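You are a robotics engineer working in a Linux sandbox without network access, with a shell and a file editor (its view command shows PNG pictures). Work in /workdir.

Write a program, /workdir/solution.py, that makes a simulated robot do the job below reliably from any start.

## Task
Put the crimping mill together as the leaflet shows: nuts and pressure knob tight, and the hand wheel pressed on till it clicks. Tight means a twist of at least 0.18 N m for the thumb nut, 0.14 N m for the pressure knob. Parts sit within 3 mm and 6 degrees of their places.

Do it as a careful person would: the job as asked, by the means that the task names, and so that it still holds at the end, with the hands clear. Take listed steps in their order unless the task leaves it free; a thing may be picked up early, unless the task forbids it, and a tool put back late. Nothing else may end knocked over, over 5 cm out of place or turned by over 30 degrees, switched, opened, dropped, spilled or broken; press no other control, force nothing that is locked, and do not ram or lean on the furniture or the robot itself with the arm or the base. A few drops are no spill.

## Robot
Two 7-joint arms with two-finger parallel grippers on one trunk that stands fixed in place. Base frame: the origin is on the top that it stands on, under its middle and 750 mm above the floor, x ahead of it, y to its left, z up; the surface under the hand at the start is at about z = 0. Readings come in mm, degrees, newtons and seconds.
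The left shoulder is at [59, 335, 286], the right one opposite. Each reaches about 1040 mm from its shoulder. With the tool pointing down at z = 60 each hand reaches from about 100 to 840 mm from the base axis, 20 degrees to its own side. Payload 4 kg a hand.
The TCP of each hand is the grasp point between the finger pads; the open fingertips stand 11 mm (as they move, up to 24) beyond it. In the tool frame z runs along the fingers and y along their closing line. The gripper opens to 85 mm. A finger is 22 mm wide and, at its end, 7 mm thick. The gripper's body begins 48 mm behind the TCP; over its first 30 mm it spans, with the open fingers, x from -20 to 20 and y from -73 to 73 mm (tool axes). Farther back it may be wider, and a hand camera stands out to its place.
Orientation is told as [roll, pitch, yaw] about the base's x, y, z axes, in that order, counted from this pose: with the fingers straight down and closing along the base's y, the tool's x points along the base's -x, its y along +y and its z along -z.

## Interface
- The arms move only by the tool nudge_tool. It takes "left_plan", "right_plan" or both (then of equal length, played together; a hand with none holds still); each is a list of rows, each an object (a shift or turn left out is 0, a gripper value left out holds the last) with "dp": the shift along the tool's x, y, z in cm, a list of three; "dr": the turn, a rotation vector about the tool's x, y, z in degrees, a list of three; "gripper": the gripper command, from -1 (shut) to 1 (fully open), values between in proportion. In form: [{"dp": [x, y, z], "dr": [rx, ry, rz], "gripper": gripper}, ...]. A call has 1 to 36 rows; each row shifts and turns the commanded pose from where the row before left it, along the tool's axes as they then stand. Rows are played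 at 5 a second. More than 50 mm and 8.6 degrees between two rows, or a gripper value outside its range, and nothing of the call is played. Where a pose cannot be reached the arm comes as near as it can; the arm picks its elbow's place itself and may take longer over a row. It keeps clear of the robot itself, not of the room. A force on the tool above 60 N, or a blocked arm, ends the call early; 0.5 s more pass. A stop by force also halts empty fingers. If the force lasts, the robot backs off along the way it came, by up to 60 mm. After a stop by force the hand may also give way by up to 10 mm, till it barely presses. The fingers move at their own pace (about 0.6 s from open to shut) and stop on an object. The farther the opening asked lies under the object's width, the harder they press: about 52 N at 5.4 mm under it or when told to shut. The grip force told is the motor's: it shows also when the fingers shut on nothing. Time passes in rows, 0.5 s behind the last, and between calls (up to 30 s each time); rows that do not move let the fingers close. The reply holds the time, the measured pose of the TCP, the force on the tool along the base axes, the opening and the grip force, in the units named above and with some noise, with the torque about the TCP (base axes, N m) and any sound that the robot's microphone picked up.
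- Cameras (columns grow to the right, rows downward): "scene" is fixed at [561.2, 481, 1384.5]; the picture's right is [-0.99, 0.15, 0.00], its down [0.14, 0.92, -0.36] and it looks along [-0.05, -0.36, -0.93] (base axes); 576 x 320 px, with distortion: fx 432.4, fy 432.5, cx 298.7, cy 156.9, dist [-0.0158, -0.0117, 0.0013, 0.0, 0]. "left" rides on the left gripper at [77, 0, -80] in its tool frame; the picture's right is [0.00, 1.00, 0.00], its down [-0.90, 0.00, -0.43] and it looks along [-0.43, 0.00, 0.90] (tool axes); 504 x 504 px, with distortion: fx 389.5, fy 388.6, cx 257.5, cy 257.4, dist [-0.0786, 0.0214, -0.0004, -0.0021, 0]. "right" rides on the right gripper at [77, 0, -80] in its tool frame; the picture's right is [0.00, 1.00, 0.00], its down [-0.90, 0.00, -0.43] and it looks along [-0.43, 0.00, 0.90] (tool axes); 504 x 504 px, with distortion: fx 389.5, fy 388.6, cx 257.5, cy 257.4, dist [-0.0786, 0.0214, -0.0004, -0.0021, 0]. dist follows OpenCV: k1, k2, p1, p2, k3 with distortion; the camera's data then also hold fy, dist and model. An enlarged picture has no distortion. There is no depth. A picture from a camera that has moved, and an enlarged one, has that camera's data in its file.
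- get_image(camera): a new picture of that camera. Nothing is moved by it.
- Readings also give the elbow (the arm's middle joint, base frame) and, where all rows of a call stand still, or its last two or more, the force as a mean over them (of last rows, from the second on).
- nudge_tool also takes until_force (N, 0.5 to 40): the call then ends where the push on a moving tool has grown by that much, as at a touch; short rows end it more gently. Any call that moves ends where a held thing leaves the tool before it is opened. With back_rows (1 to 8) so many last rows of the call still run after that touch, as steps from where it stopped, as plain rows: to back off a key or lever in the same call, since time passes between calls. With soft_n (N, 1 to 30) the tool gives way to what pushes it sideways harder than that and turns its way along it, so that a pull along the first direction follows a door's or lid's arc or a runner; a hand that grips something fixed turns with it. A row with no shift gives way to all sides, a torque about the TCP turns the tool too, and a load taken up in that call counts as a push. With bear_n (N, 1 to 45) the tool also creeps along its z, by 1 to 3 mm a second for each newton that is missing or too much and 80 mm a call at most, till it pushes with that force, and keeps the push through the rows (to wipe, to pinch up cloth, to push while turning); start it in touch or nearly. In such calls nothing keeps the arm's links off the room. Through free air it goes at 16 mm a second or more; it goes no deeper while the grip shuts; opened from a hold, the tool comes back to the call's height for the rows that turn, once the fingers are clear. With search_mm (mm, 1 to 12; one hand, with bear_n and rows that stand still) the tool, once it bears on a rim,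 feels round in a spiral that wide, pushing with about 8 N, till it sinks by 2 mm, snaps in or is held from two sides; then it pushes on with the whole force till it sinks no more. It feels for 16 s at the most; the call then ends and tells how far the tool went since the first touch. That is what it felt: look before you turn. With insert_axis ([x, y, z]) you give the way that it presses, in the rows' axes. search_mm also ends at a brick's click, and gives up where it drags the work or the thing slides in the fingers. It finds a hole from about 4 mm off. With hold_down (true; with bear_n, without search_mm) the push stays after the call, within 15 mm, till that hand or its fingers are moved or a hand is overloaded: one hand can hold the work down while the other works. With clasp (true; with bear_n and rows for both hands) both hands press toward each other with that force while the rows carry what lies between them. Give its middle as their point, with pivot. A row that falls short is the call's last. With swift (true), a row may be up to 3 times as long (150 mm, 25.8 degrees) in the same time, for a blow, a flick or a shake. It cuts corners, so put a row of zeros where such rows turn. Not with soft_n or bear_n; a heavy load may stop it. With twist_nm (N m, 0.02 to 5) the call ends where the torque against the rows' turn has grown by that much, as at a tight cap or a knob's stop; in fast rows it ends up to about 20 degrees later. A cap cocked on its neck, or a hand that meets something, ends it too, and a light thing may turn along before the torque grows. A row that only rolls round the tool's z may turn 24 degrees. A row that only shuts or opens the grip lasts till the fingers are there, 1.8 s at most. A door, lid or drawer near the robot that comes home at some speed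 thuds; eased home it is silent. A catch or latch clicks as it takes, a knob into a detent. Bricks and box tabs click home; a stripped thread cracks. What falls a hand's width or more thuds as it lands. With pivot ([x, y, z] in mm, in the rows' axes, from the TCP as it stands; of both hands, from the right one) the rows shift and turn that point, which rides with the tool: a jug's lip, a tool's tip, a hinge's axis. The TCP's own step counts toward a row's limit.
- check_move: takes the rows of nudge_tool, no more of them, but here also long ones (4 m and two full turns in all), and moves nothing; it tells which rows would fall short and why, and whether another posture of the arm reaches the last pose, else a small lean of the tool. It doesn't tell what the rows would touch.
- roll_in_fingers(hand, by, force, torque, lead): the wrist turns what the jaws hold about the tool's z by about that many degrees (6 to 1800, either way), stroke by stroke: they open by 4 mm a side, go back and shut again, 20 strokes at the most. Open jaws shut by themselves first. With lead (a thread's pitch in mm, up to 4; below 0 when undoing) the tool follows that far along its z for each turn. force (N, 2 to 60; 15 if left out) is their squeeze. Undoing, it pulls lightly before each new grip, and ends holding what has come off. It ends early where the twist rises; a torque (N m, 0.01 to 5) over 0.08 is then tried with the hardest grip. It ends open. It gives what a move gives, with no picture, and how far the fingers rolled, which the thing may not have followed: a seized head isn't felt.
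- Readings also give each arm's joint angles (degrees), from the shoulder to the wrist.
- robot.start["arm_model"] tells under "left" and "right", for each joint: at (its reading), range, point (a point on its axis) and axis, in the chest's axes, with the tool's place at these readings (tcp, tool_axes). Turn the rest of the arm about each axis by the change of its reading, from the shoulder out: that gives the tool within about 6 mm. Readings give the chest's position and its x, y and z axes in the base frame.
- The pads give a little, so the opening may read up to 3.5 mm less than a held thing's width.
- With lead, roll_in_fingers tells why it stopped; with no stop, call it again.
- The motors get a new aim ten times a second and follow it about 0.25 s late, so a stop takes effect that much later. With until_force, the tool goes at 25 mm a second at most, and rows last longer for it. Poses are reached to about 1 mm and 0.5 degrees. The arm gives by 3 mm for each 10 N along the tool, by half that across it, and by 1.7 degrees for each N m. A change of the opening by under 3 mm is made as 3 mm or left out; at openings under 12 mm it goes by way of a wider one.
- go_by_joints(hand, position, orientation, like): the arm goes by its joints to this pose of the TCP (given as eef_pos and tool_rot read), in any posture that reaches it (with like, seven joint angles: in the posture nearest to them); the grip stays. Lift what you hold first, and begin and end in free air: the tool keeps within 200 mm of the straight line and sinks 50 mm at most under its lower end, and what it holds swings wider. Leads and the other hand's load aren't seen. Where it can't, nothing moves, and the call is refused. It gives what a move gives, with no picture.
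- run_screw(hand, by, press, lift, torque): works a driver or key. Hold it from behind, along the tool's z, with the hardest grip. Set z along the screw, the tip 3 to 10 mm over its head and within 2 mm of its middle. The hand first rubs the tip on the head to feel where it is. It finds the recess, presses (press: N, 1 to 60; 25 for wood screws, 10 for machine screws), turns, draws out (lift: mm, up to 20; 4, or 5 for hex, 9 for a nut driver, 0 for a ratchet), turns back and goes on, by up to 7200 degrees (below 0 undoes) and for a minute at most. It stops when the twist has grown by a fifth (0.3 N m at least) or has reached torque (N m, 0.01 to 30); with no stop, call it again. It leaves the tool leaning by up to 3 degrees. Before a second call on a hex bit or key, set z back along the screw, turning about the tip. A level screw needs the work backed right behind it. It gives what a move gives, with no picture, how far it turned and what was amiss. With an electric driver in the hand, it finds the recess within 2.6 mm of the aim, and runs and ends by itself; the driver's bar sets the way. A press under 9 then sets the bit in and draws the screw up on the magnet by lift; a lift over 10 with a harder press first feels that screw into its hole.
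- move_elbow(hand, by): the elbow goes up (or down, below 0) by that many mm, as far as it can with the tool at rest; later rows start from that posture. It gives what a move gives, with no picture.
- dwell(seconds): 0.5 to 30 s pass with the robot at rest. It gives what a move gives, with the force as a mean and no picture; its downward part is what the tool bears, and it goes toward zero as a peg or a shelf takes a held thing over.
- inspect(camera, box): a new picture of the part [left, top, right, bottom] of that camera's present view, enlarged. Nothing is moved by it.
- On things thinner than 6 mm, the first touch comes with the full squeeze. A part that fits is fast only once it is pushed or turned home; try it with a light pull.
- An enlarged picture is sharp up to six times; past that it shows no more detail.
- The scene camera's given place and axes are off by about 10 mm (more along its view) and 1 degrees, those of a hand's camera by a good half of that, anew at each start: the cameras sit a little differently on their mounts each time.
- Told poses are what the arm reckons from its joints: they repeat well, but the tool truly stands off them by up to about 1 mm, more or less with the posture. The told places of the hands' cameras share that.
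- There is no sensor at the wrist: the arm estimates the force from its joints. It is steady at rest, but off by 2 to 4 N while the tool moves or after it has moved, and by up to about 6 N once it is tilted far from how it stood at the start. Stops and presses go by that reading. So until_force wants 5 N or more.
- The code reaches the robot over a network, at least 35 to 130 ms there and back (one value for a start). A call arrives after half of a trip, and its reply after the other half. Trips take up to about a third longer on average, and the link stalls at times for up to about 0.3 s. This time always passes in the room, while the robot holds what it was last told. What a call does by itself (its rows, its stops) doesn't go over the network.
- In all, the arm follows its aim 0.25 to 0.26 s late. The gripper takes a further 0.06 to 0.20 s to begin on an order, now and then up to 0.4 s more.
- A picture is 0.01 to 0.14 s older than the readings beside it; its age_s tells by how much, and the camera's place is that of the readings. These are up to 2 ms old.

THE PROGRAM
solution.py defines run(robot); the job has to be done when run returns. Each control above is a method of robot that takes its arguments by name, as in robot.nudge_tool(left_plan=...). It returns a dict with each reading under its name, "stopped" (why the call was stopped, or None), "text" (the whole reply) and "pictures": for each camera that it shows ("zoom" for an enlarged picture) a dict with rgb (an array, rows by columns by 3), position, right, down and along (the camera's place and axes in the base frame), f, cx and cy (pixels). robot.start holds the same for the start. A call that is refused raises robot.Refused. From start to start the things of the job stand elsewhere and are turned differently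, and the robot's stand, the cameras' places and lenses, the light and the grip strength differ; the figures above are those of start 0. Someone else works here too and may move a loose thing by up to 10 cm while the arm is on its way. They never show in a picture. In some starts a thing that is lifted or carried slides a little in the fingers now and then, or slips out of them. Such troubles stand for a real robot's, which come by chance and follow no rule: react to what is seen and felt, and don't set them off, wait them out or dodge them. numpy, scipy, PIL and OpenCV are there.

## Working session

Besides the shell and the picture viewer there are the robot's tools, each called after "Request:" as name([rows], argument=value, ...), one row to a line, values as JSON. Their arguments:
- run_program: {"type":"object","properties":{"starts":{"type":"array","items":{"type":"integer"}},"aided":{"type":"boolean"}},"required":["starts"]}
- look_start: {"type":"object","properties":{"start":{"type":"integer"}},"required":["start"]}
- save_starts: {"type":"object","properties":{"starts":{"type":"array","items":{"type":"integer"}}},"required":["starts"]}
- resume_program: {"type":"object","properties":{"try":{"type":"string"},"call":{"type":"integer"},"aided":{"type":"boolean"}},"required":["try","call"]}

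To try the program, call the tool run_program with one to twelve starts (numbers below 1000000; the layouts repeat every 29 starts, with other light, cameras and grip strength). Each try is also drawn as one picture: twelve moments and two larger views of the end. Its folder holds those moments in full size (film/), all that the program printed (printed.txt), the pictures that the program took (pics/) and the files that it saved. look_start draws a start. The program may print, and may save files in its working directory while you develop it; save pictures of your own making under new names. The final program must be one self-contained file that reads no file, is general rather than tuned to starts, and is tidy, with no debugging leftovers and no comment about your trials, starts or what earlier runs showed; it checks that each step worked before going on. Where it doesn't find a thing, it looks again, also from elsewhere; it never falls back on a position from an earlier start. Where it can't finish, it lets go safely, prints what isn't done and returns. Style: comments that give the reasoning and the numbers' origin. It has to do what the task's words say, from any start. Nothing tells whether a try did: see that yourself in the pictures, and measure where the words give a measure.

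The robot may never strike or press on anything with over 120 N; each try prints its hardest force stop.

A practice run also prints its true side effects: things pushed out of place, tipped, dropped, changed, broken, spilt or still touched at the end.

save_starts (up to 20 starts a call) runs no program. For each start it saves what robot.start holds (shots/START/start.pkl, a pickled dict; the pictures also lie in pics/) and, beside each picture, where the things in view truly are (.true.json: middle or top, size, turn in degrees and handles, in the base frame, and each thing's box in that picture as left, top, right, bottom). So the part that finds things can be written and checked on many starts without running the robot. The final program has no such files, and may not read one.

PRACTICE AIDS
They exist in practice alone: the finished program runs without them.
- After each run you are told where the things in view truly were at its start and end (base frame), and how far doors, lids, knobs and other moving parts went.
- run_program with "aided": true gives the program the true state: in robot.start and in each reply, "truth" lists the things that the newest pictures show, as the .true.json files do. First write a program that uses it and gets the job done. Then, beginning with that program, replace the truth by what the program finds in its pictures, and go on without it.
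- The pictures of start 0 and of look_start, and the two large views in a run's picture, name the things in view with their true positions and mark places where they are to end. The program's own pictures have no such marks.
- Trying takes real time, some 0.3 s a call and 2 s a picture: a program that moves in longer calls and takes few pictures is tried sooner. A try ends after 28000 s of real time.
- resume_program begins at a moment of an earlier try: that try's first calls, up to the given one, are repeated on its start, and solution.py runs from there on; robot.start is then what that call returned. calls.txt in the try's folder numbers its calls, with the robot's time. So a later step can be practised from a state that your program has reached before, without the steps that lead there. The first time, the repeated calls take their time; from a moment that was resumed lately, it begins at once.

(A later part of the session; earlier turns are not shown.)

```bash
cd /workdir/dev; cat m6_room.py m7_job.py; echo ------; cat x_log.py x_run.py x_exp.py x_col.py build.py dv.py
```

```text
# ---------------------------------------------------------------- what is known of the room
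class Room:
    """The two hands and all that they have seen."""

    def __init__(self, robot):
        self.link = Link(robot)
        self.hands = [Hand(self.link, side) for side in ("left", "right")]
        self.frame, self.scenery, self.parts = None, [], []

    def standing(self, *without):
        """All things that no hand holds, but for these."""
        held = [hand.load for hand in self.hands]
        return [thing for thing in (self.frame, *self.scenery, *self.parts)
                if thing and thing not in held and thing not in without]

    def relief(self, *without):
        known = any(thing.kind is LEAFLET for thing in self.scenery)
        return Relief(self.standing(*without), self.frame.pose[2, 3] if known else TALLEST)

    def around(self, thing, pose=None):
        """The shapes and poses of what stands near enough to hide some of a thing."""
        middle = carry(thing.pose if pose is None else pose, thing.kind.middle)
        near = [(other.kind.shape, other.pose) for other in self.standing(thing)
                if np.linalg.norm(other.middle - middle) < other.kind.radius + thing.kind.radius + 30]
        return near + [(hand.load.kind.shape, hand.pose @ hand.load_pose) for hand in self.hands
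                       if hand.load and hand.load is not thing]

    def move_frame(self, pose):
        self.frame.pose = pose
        for thing in self.parts:
            if thing.seat is not None:
                thing.pose = pose @ thing.seat

    def other(self, hand):
        return self.hands[1 - self.hands.index(hand)]

    def make_way_for(self, hand):
        idle = self.other(hand)
        if apart(idle.pose, idle.rest)[0] > 20:
            idle.travel(idle.rest, self.relief())

    def viewpoints(self, hand, point, distances, steepest=30):
        """Poses of the tool, within easy reach, that have the point in the middle of the picture: (poses, costs)."""
        tilts = [np.eye(4)] + [turn(turn(EZ, way)[:3, 0], tilt) for tilt in range(15, steepest + 1, 15) for way in range(0, 360, 45)]
        turns = np.array([tilt @ turn(EZ, yaw) @ FINGERS_DOWN for tilt in tilts for yaw in range(0, 360, 20)])
        poses = np.array([shift(point - carry(pose @ NOMINAL_MOUNT, distance * EZ)) @ pose
                          for distance in distances for pose in turns])
        costs, relief, outline = hand.strain(poses), self.relief(), hand.outline()[::3]
        usable = [n for n in np.flatnonzero(costs < 2) if relief.lift(carry(poses[n], outline), 12) < -15]
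        return poses[usable], costs[usable]

    def hand_for(self, point):
        return min(self.hands, key=lambda hand: np.linalg.norm(hand.shoulder - point))

    def go_over(self, hand, point, distance, unlike=None):
        """Aims the camera at a point from as straight above as the arm allows, or from beside an earlier view."""
        self.make_way_for(hand)
        poses, costs = self.viewpoints(hand, point, (distance, distance + 50))
        if not len(poses):
            raise Trouble(f"the {hand.side} camera can't be aimed at {np.round(point)}")
        sights = (poses @ NOMINAL_MOUNT)[:, :3, 2]
        costs = costs + 12 * (1 + sights[:, 2]) + 0.004 * apart_in_turn(hand.pose, poses)
        if unlike:
            costs += 8 * np.maximum(0.45 - np.linalg.norm(sights - unlike.camera[:3, 2], axis=1), 0)
        hand.travel(poses[costs.argmin()], self.relief())

    def calibrate(self, hand, distance, count):
        """Finds how the camera truly sits on the hand: seen from all sides, the frame must stand at one place."""
        self.make_way_for(hand)
        poses, costs = self.viewpoints(hand, self.frame.middle, (distance,))
        steep = (poses @ NOMINAL_MOUNT)[:, 2, 2] < -0.65
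        poses, costs, chosen = poses[steep], costs[steep], []
        if len(poses) < count:
            raise Trouble(f"the {hand.side} camera can't be brought over the frame")
        for _ in range(count):      # each one as unlike the others as can be, in its turn and in its tilt
            unlike = [0.15 * apart_in_turn(pose, poses) + 57 * np.linalg.norm(poses[:, 2, :3] - pose[2, :3], axis=1) for pose in chosen]
            chosen.append(poses[np.argmax(np.min(unlike, axis=0, initial=90) - 8 * costs)])
        views = []
        for goal in sorted(chosen, key=lambda pose: hand.outward * -wrist_roll(pose, hand.forearms(wrist_of(pose)))):
            hand.travel(goal, self.relief())
            views.append(hand.look(self.frame.middle, 270))
        for reach in (40, 10, 5):
            known = self.frame.pose
            fits = [recognise([view], FRAME, [shift(0, 0, known[2, 3] + z * reach / 3) for z in (-1, 0, 1)], known[:3, 3], reach, (10, 10, 10, 2, 2, 3),
                              lambda pose: apart(pose, known)[1] < 25) for view in views]
            good = [(view, fit) for view, fit in zip(views, fits) if fit.support > max(0.4, 0.7 * max(f.support for f in fits))]
            if len(good) < 2:
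                raise Trouble(f"the {hand.side} camera shows the frame in only {len(good)} pictures")
            # Beside what the picture leaves open, the arm's told pose is off by about 0.3 mm and 0.1 degrees.
            weights = [np.linalg.cholesky(np.linalg.inv(np.linalg.inv(fit.information) + np.diag([0.09] * 3 + [0.01] * 3))).T
                       for _, fit in good]
            sights = [(view.told, inverse(view.camera) @ fit.pose) for view, fit in good]

            def misses(x):
                mount, back = small_move(x[:6]), inverse(known @ small_move(x[6:]))
                each = [weight @ twist_of(back @ told @ mount @ seen) for weight, (told, seen) in zip(weights, sights)]
                return np.concatenate([*each, x[:6] / (6, 6, 6, 0.6, 0.6, 0.6)])

            found = least_squares(misses, np.r_[twist_of(hand.mount), np.zeros(6)], loss="soft_l1", f_scale=2).x
            hand.mount = small_move(found[:6])
            self.move_frame(levelled(known @ small_move(found[6:])))
            for view in views:
                view.camera = view.told @ hand.mount
            print("calib", hand.side, np.array([f.support for f in fits]), found, np.sqrt(np.mean(misses(found) ** 2)))

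    def sight_frame(self, views):
        """Takes the frame's pose afresh from these pictures."""
        fit = fit_edges(FRAME.shape, self.frame.pose, views, 4, (3, 3, 1, 0.1, 0.1, 2), self.around(self.frame),
                        levelled(self.frame.pose))
        if fit.support < 0.3:
            raise Trouble("the frame isn't seen where it stood")
        self.move_frame(fit.pose)


# ---------------------------------------------------------------- the job
HOVER = 5.0     # mm before a part would engage, where it is lined up by sight


class Job(Room):
    def free_seats(self, kind):
        taken = [thing.seat[:3, 3] for thing in self.parts if thing.kind is kind and thing.seat is not None]
        return [seat for seat in kind.seats if all(np.linalg.norm(seat[:3, 3] - place) > 10 for place in taken)]

    def seat_targets(self, kind):
        return [(self.frame.pose @ seat @ twin, seat @ twin) for seat in self.free_seats(kind) for twin in kind.twins]

    def plan(self, thing, hands=None):
        relief = self.relief(thing)
        hands = {hand: np.linalg.norm(hand.pose[:2, 3] - thing.middle[:2]) / 600 for hand in hands or self.hands}
        grips = grips_on(thing.kind, thing.pose, relief)
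        plan = cheapest(plans_for(thing.kind, thing.pose, grips, self.seat_targets(thing.kind), hands, relief))
        if not plan:
            raise Trouble(f"no grip brings the {thing.kind.name} to its seat")
        return plan

    # -------- taking
    def examine(self, thing, plan):
        """Takes the part's pose afresh, from two places just over it."""
        hand, relief = plan.hand, self.relief()
        ready = shift(0, 0, 45) @ thing.pose @ plan.grip
        # With the tool 60 mm back the camera is right over the part, which gives 25 degrees between the two sights.
        sides = [shift(0, 0, 10) @ ready @ shift(x, y, 0) for x, y in ((-60, 0), (-30, 50), (-30, -50), (50, 0), (0, 0))]
        aside = next((pose for pose in sides if np.isfinite(hand.strain(pose))), ready)
        views = []
        for pose in (aside, ready):
            hand.travel(shift(0, 0, max(0, relief.lift(carry(pose, hand.outline()), 12) + 12)) @ pose, relief)
            views.append(hand.look(thing.middle, 2 * thing.kind.radius + 30))
        fit = fit_edges(thing.kind.shape, thing.pose, views, 4, (4, 4, 2, 5, 5, 5), self.around(thing))
        if fit.support < 0.3:
            raise Trouble(f"the {thing.kind.name} isn't seen where it lay")
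        thing.pose = fit.pose

    def take(self, thing, plan):
        hand, faces = plan.hand, plan.faces
        goal = thing.pose @ plan.grip
        up = unit(EZ - goal[2, 1] * goal[:3, 1])
        hand.open_to(faces.width + APPROACH_SLACK)
        above = shift(up * (2 * min(thing.kind.radius, 15) + 10)) @ goal
        if hand.glide(above) or hand.glide(goal, 5, until_force=8):
            hand.glide(above)
            raise Trouble(f"the fingers met something on their way down to the {thing.kind.name}")
        hand.open_to(0)
        if not -4.5 < hand.opening - faces.width < 2:
            width = hand.opening
            hand.open_to(max(width, faces.width) + APPROACH_SLACK)
            hand.glide(above)
            raise Trouble(f"the fingers shut to {width:.1f} mm on the {thing.kind.name}, which is {faces.width} mm wide")
        # The pads centre the part and square it with themselves.
        held = inverse(hand.pose) @ thing.pose
        axes = held @ faces.axes
        held = turned_about(held, swing(axes[:3, 1], np.sign(axes[1, 1]) * EY), axes[:3, 3])
        plan.taken = shift(0, -axes[1, 3], 0) @ held
        hand.load, hand.load_pose = thing, plan.taken
        hand.glide(above, 8)
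        self.check_hold(hand, faces)

    def check_hold(self, hand, faces):
        if hand.opening < faces.width - 5:
            thing, hand.load = hand.load, None
            raise Trouble(f"the {thing.kind.name} has left the fingers")

    def sight_load(self, plan, views):
        """Takes afresh how the part sits in the fingers; the pads leave it free only to slide and turn between them."""
        hand = plan.hand
        thing, tool = hand.load, views[0].tool
        pads = inverse(plan.taken)
        pads[:3, 3] = plan.faces.axes[:3, 3]
        prior = information_about(pads, (0.4, 0.3, 0.6, 0.5, 1.0, 0.5))
        pose = tool @ hand.load_pose
        fit = fit_edges(thing.kind.shape, pose, views, 3, prior, self.around(thing, pose), tool @ plan.taken)
        if fit.support < 0.3:
            raise Trouble(f"the {thing.kind.name} isn't seen in the fingers as it was taken")
        hand.load_pose = inverse(tool) @ fit.pose

    # -------- fitting
    def tool_for(self, hand, seat, short):
        """The tool's pose that holds its load so many mm short of the seat."""
        return self.frame.pose @ shift(hand.load.kind.way * short) @ seat @ inverse(hand.load_pose)

    def line_up(self, plan):
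        """Brings the load before its seat and corrects by sight, with the load and the frame in the same pictures."""
        hand, kind = plan.hand, plan.hand.load.kind
        hand.travel(self.tool_for(hand, plan.seat, kind.entry + HOVER + 6), self.relief())
        for _ in range(4):
            self.check_hold(hand, plan.faces)
            middle = carry(hand.pose @ hand.load_pose, kind.middle)
            views = [hand.look(middle, 2 * kind.radius + 25), hand.look()]
            self.sight_load(plan, views)
            self.sight_frame(views)
            goal = self.tool_for(hand, plan.seat, kind.entry + HOVER)
            distance, angle = apart(hand.pose, goal)
            if distance < 1.2 and angle < 1:
                return
            hand.glide(goal, 8)

    def lower_in(self, plan):
        hand = plan.hand
        self.line_up(plan)
        goal = self.tool_for(hand, plan.seat, plan.drop)
        before = self.tool_for(hand, plan.seat, hand.load.kind.entry + 2)
        stopped = hand.follow([before] + steps_between(before, goal, 4), until_force=8)
        for push in (10, 14, 18):
            short = hand.pose[2, 3] - goal[2, 3]
            print("lowered", hand.load.kind.name, stopped, round(short, 2), hand.reading("wrist_force"))
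            if short < 1.2:
                return
            stopped = hand.glide(goal, 2, until_force=push)
        raise Trouble(f"the {hand.load.kind.name} stops {short:.1f} mm short")

    def let_go(self, plan):
        hand = plan.hand
        thing, hand.load = hand.load, None
        thing.pose = hand.pose @ hand.load_pose
        hand.open_to(plan.faces.width + RELEASE_SLACK)
        hand.glide(shift(0, 0, 35 + thing.kind.entry * 0.5) @ hand.aim, 10)
        return thing

    def confirm(self, thing, plan):
        hand = plan.hand
        thing.seat = plan.seat
        self.move_frame(self.frame.pose)
        hand.open_to(85)
        views = [hand.look(thing.middle, 2 * thing.kind.radius + 25), hand.look()]
        self.sight_frame(views)
        fit = fit_edges(thing.kind.shape, thing.pose, views, 3, (0.5, 0.5, 3, 2, 2, 1), self.around(thing))
        print("seated", thing.kind.name, round(fit.support, 2), fit.count, twist_of(inverse(thing.pose) @ fit.pose).round(2))

    def fit_part(self, kind):
        thing = next(thing for thing in self.parts if thing.kind is kind and thing.seat is None)
        plan = self.plan(thing)
        self.make_way_for(plan.hand)
        self.examine(thing, plan)
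        plan = self.plan(thing, [plan.hand])
        print(kind.name, plan.hand.side, "cost", round(plan.cost, 2), "drop", round(plan.drop, 1), "tilt",
              round(tilt_of(thing.pose @ plan.grip)), "lean", round(tilt_of(plan.target @ plan.grip)), "hold", round(plan.faces.hold(plan.grip), 2))
        self.take(thing, plan)
        self.lower_in(plan)
        self.let_go(plan)
        self.confirm(thing, plan)


------
# ---- development only: logging, overlays, state
import pickle, time, os, traceback, glob
np.set_printoptions(precision=2, suppress=True, linewidth=200)
_LOG = open("log.txt", "w")
_N = {"call": 0, "fit": 0, "t0": time.time()}
_print = print
def print(*a, **k):
    _print(*a, file=_LOG, **k); _LOG.flush()
_call = Link.call
def _logged(self, control, **a):
    t = time.time()
    r = _call(self, control, **a)
    _N["call"] += 1
    if control != "inspect":
        side = a.get("hand") or ("left" if "left_plan" in a else "right")
        rows = a.get(side + "_plan", [])
        opts = {k: v for k, v in a.items() if not k.endswith("_plan") and k != "hand"}
        extra = [l for l in r["text"].split("\n") if not l.startswith(("left_", "right_", "chest", "time_s", "left joints", "right joints"))]
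        print(f"   #{_N['call']} t={r.get('time_s')} real={time.time()-t:.1f} {control[:6]} {side[0]} n={len(rows)} {opts or ''} p={r.get(side+'_eef_pos')} r={r.get(side+'_tool_rot')} F={r.get(side+'_wrist_force')} M={r.get(side+'_moment')} w={r.get(side+'_width')} g={r.get(side+'_grip_force')} {(r['stopped'] or '')[:90]} {extra or ''}")
    return r
Link.call = _logged
_fit = fit_edges
_SAVE = {"on": True}
def fit_edges(shape, pose, views, reach, spread, others=(), expected=None):
    f = _fit(shape, pose, views, reach, spread, others, expected)
    if _SAVE["on"]:
        name = next((k.name for k in (*PARTS, FRAME, ROLLER_TRAY, YOKE_TRAY, LEAFLET) if k.shape is shape), "?")
        _N["fit"] += 1
        print(f"      fit{_N['fit']} {name} sup={f.support:.2f} n={f.count} moved={twist_of(inverse(pose) @ f.pose)}")
        ims = []
        for v in views[:3]:
            im = np.ascontiguousarray(v.rgb.copy())
            for u in v.project(carry(f.pose, v.edges_of(shape, f.pose, others)[0])):
                cv2.circle(im, (int(u[0] * 16), int(u[1] * 16)), 12, (0, 255, 0), -1, cv2.LINE_AA, 4)
            ims.append(im)
        cv2.imwrite(f"fit{_N['fit']:03d}.jpg", np.hstack(ims)[:, :, ::-1], [1, 80])
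    return f
KINDS = {k.name: k for k in (*PARTS, FRAME, ROLLER_TRAY, YOKE_TRAY, LEAFLET)}
def save_state(job, tag):
    th = lambda t: (t.kind.name, t.pose, t.seat)
    st = dict(frame=th(job.frame), scenery=[th(t) for t in job.scenery], parts=[th(t) for t in job.parts],
              hands=[(h.mount, h.offset, {k: v for k, v in h.lens.items()}) for h in job.hands], arm_model=job.link.readings["arm_model"])
    pickle.dump(st, open(f"state_{_N['call']}.pkl", "wb"))
    print(f"== state {tag} at call {_N['call']} real {time.time()-_N['t0']:.0f}")
def load_state(robot, path):
    st = pickle.load(open(path, "rb"))
    _N["call"] = int(path.split("_")[-1][:-4])
    class R:
        def __getattr__(s, n): return getattr(robot, n)
    r = R(); r.start = dict(robot.start, arm_model=st["arm_model"], pictures={s: h[2] for s, h in zip(("left", "right"), st["hands"])})
    job = Job(r)
    def th(n, p, s):
        t = Thing(KINDS[n], p); t.seat = s; return t
    job.frame = th(*st["frame"]); job.scenery = [th(*t) for t in st["scenery"]]; job.parts = [th(*t) for t in st["parts"]]
    for h, (m, o, _) in zip(job.hands, st["hands"]): h.mount, h.offset = m, o
    return job
def thing_from_truth(t):
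    k = KINDS[{"mill frame": "frame", "top yoke": "yoke"}.get(t["name"], t["name"])]
    R = turn(EZ, t["yaw"] + (-90 if k.round_about == 0 else 0))
    return Thing(k, shift(np.array(t["centre"]) - R[:3, :3] @ k.middle) @ R)
def seed(job, robot):
    things = [thing_from_truth(t) for t in pickle.load(open("/workdir/dev/truth3.pkl", "rb"))]
    job.frame, job.parts = things[0], things[1:]
    s = pickle.load(open("/workdir/dev/seeds3.pkl", "rb"))
    job.parts += [Thing(NUT, s["nut2"]), Thing(KNOB, s["knob"]), Thing(WHEEL, s["wheel"])]
    flat = lambda p: upright(p[:3, 1], EZ, (*p[:2, 3], 0.5))
    job.scenery = [Thing(YOKE_TRAY, flat(s["ytray"])), Thing(ROLLER_TRAY, flat(s["rtray"])), Thing(LEAFLET, flat(s["leaf"]))]

def run(robot):
    try:
        job = Job(robot)
        seed(job, robot)
        for hand in job.hands:
            hand.travel(hand.rest, job.relief())
            hand.raise_elbow()
        for hand in job.hands[::-1]:
            job.calibrate(hand)
            print(hand.side, twist_of(hand.mount), twist_of(job.frame.pose))
        for kind in PARTS[:10]:
            for _ in kind.seats:
                save_state(job, kind.name)
                job.fit_part(kind)
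        save_state(job, "end")
    except Exception:
        print(traceback.format_exc())
        _print(traceback.format_exc()[-600:])
def run(robot):
    job = load_state(robot, "/workdir/runs/015_start3/state_339.pkl")
    for h in job.hands: h.aim = h.pose
    try:
        b, h = job.hands
        F = job.frame.pose
        job.scenery += [Thing(kind, job.frame.pose @ seat) for kind in (NUT, KNOB) for seat in kind.seats]
        def tell(tag, r):
            _print(tag, r.get("time_s"), carry(inverse(F), h.pose[:3, 3]).round(1), "F", (F[:3, :3].T @ h.reading("wrist_force")).round(0), "b", carry(inverse(F), b.pose[:3, 3]).round(1), (F[:3, :3].T @ b.reading("wrist_force")).round(0),
                   [l[:250] for l in r["text"].split("\n") if not l.startswith(("left", "right", "chest", "time_s"))] if r else "", repr(r.get("heard")))
        opts = []
        for lean, flip in itertools.product((10,), (0, 180)):
            P = F @ shift(-55, -12, 101) @ turn(EY, -lean) @ shift(0, 0, finger_tip(0)) @ FINGERS_DOWN @ turn(EZ, flip)
            opts.append((float(b.strain(P)) + max(0, job.relief().lift(carry(P, hand_shape(0).skin))), P)); _print(opts[-1][0], P[:3, 0])
        P = min(opts, key=lambda o: o[0])[1]
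        b.open_to(6)
        b.travel(P @ shift(0, 0, -4), job.relief())
        tell("hold", b.nudge([{}] * 12, bear_n=28, hold_down=True))
        for k in range(7):
            r = h.nudge([{"dp": (h.aim[:3, :3].T @ -F[:3, 0] * 0.4).tolist()}, {}, {}]); tell("push", r)
            if r["stopped"]: break
        for k in range(8):
            f = h.reading("wrist_force") @ F[:3, 0]
            if f < 3: break
            tell("back", h.nudge([{"dp": (h.aim[:3, :3].T @ F[:3, 0] * 0.06 * f).tolist()}, {}, {}]))
        tell("open", h.nudge([{"gripper": 0.4}]))
        tell("up", b.nudge([{"dp": [0, 0, -1.5]}] * 3))
    except Exception:
        print(traceback.format_exc()); _print(traceback.format_exc()[-600:])
def run(robot):
    out = {"views": {}, "truth": {}}
    try:
        job = Job(robot); _SAVE["on"] = False
        def keep(tag, v):
            out["views"][tag] = dict(rgb=cv2.imencode(".png", v.rgb)[1], f=v.focal, c=v.centre, camera=v.camera, told=getattr(v, "told", v.camera))
            return v
        call = Link.call
        def spy(self, control, **a):
            r = call(self, control, **a)
            T = r.get("truth", [])
            for t in (T["things"] if isinstance(T, dict) else T): out["truth"][(t["name"], *np.round(np.array(t["centre"]) / 10))] = t
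            return r
        Link.call = spy
        for hand in job.hands:
            hand.travel(hand.rest, job.relief()); hand.raise_elbow()
        p = job.link.call("get_image", camera="scene")["pictures"]["scene"]
        scene = keep("scene", View(p["rgb"], p["f"], (p["cx"], p["cy"]), upright(p["down"], p["along"], p["position"])))
        flat = [np.eye(4)]
        job.frame = Thing(FRAME, search(scene, FRAME, flat, (500, 0), 400)[0][1]); c = job.frame.pose[:3, 3]
        trays = []
        for s, P in search(scene, BARE_TRAY, flat, c, 400, 30):
            if np.linalg.norm(P[:3, 3] - c) > 200 and all(np.linalg.norm(P[:3, 3] - q) > 400 for q in trays): trays.append(P[:3, 3])
        trays = sorted(trays[:2], key=lambda q: -q[1]); out["trays"] = trays
        back = unit(np.cross(trays[1] - trays[0], EZ)); back *= -np.sign(back @ c)
        hand = job.hand_for(c)
        job.go_over(hand, c, 420); v = keep("frame", hand.look())
        f = recognise([v], FRAME, flat, c, 80, (10, 10, 10, 2, 2, 10)); job.frame.pose = levelled(f.pose)
        job.calibrate(hand, 400, 4); c = job.frame.pose[:3, 3]
        q = c + 260 * back
        job.go_over(hand, q + 100 * EZ, 480); v = keep("leaf", hand.look())
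        g = recognise([v], LEAFLET, flat, c + 220 * back, 120, (10, 10, 3, 0.5, 0.5, 5), lambda P: angle_between(P[:3, 1], back) < 30)
        job.scenery.append(Thing(LEAFLET, levelled(g.pose))); out["leaflet"] = g.pose
        for hand in (hand, job.other(hand)): job.calibrate(hand, 280, 6)
        out["mounts"] = [h.mount for h in job.hands]; out["frame"] = job.frame.pose
        for n, (hand, q) in enumerate(zip(job.hands, trays)):
            job.go_over(hand, q, 420); v = keep(f"tray{n}a", hand.panorama())
            job.go_over(hand, q, 420, v); v = keep(f"tray{n}b", hand.panorama())
        _print("%.2f %.2f" % (f.support, g.support))
    except Exception:
        print(traceback.format_exc()); _print(traceback.format_exc()[-200:])
    pickle.dump(out, open("survey.pkl", "wb"))
import sys,glob,os
os.chdir('/workdir/dev')
mods=sorted(glob.glob('m[0-8]_*.py'))
tail=sys.argv[1:] or ['m9_run.py']
open('/workdir/solution.py','w').write(''.join(open(m).read() for m in mods+tail).rstrip()+'\n')
import pickle,sys,glob,time
import numpy as np, cv2
from sheet import sheet
np.set_printoptions(precision=2,suppress=True,linewidth=170)
def load(*names):
    for n in names:
        exec(compile(open(f'/workdir/dev/{n}.py').read(),n+'.py','exec'),globals())
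def cam_of(p):
    C=np.eye(4); M=np.array([p['right'],p['down'],p['along']]).T
    U,_,V=np.linalg.svd(M); C[:3,:3]=U@V; C[:3,3]=p['position']; return C
def overlay(view,items,scale=1,others=()):
    im=cv2.resize(view.rgb,None,fx=scale,fy=scale,interpolation=cv2.INTER_CUBIC) if scale!=1 else view.rgb.copy()
    im=np.ascontiguousarray(im)
    for k,(sh,T) in enumerate(items):
        pts,_=view.edges_of(sh,T,others)
        for u in view.project(carry(T,pts)):
            u=(u+.5)*scale-.5
            cv2.circle(im,(int(round(u[0]*16)),int(round(u[1]*16))),14,[(0,255,0),(0,80,255),(255,255,0),(255,0,255)][k%4],-1,cv2.LINE_AA,4)
    return im
import json
def zv(f):
    j=json.load(open(f[:-4]+'.json')); rgb=np.ascontiguousarray(cv2.imread(f)[:,:,::-1])
    told=upright(j['down'],j['along'],j['position'])
    return View(rgb,j['f'],(j['cx'],j['cy']),told,[(hand_shape(85,False),told@inverse(NOMINAL_MOUNT))])
def sv(S,k):
    d=S['views'][k]
    return View(cv2.imdecode(d['rgb'],1),d['f'],d['c'],d['camera'],[(hand_shape(85,False),d['told']@inverse(NOMINAL_MOUNT))] if k!='scene' else [])
load(*[f[:-3] for f in sorted(glob.glob('m[0-8]_*.py'))])
```

```bash
cd /workdir; ls; ls runs | tail -30; ls dev
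```

```text
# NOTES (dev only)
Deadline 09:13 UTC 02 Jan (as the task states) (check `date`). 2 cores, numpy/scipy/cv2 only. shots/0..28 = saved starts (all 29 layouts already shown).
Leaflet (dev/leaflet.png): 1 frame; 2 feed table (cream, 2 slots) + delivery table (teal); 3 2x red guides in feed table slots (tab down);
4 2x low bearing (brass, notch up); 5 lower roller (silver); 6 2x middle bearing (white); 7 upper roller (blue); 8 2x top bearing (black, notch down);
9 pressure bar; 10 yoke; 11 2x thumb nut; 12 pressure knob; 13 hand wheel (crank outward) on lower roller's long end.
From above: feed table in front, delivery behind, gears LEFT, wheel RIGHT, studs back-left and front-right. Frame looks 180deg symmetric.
R(tool)=Rz(yaw)Ry(pitch)Rx(roll)@diag(-1,1,-1). Arms mirrored; j7=0 when yaw=azimuth(from shoulder)+180; j7 rises with yaw for RIGHT, falls for LEFT. nudge returns no pictures; picture ~0.4s real.
dev
pics
runs
shots
solution.py
start0
010_start3
011_start3
012_start3
013_start3
014_start3
015_start3
016_start3
017_start3
018_start3
019_start3
020_start3
021_start3
022_start3
023_start3
024_start3
025_start29
025_start30
025_start33
026_start0
026_start1
026_start10
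026_start13
026_start15
026_start18
026_start19
026_start2
026_start21
026_start24
026_start26
026_start4
build.py
crops.py
dims.py
dv.py
leaflet.png
m0_geom.py
m1_parts.py
m2_fit.py
m3_arm.py
m4_plan.py
m5_find.py
m6_room.py
m7_job.py
mosaic.py
mount3.pkl
pm.py
seeds3.pkl
sheet.py
t.py
t2.py
truth3.pkl
x_col.py
x_exp.py
x_log.py
x_run.py
xlib.py
```

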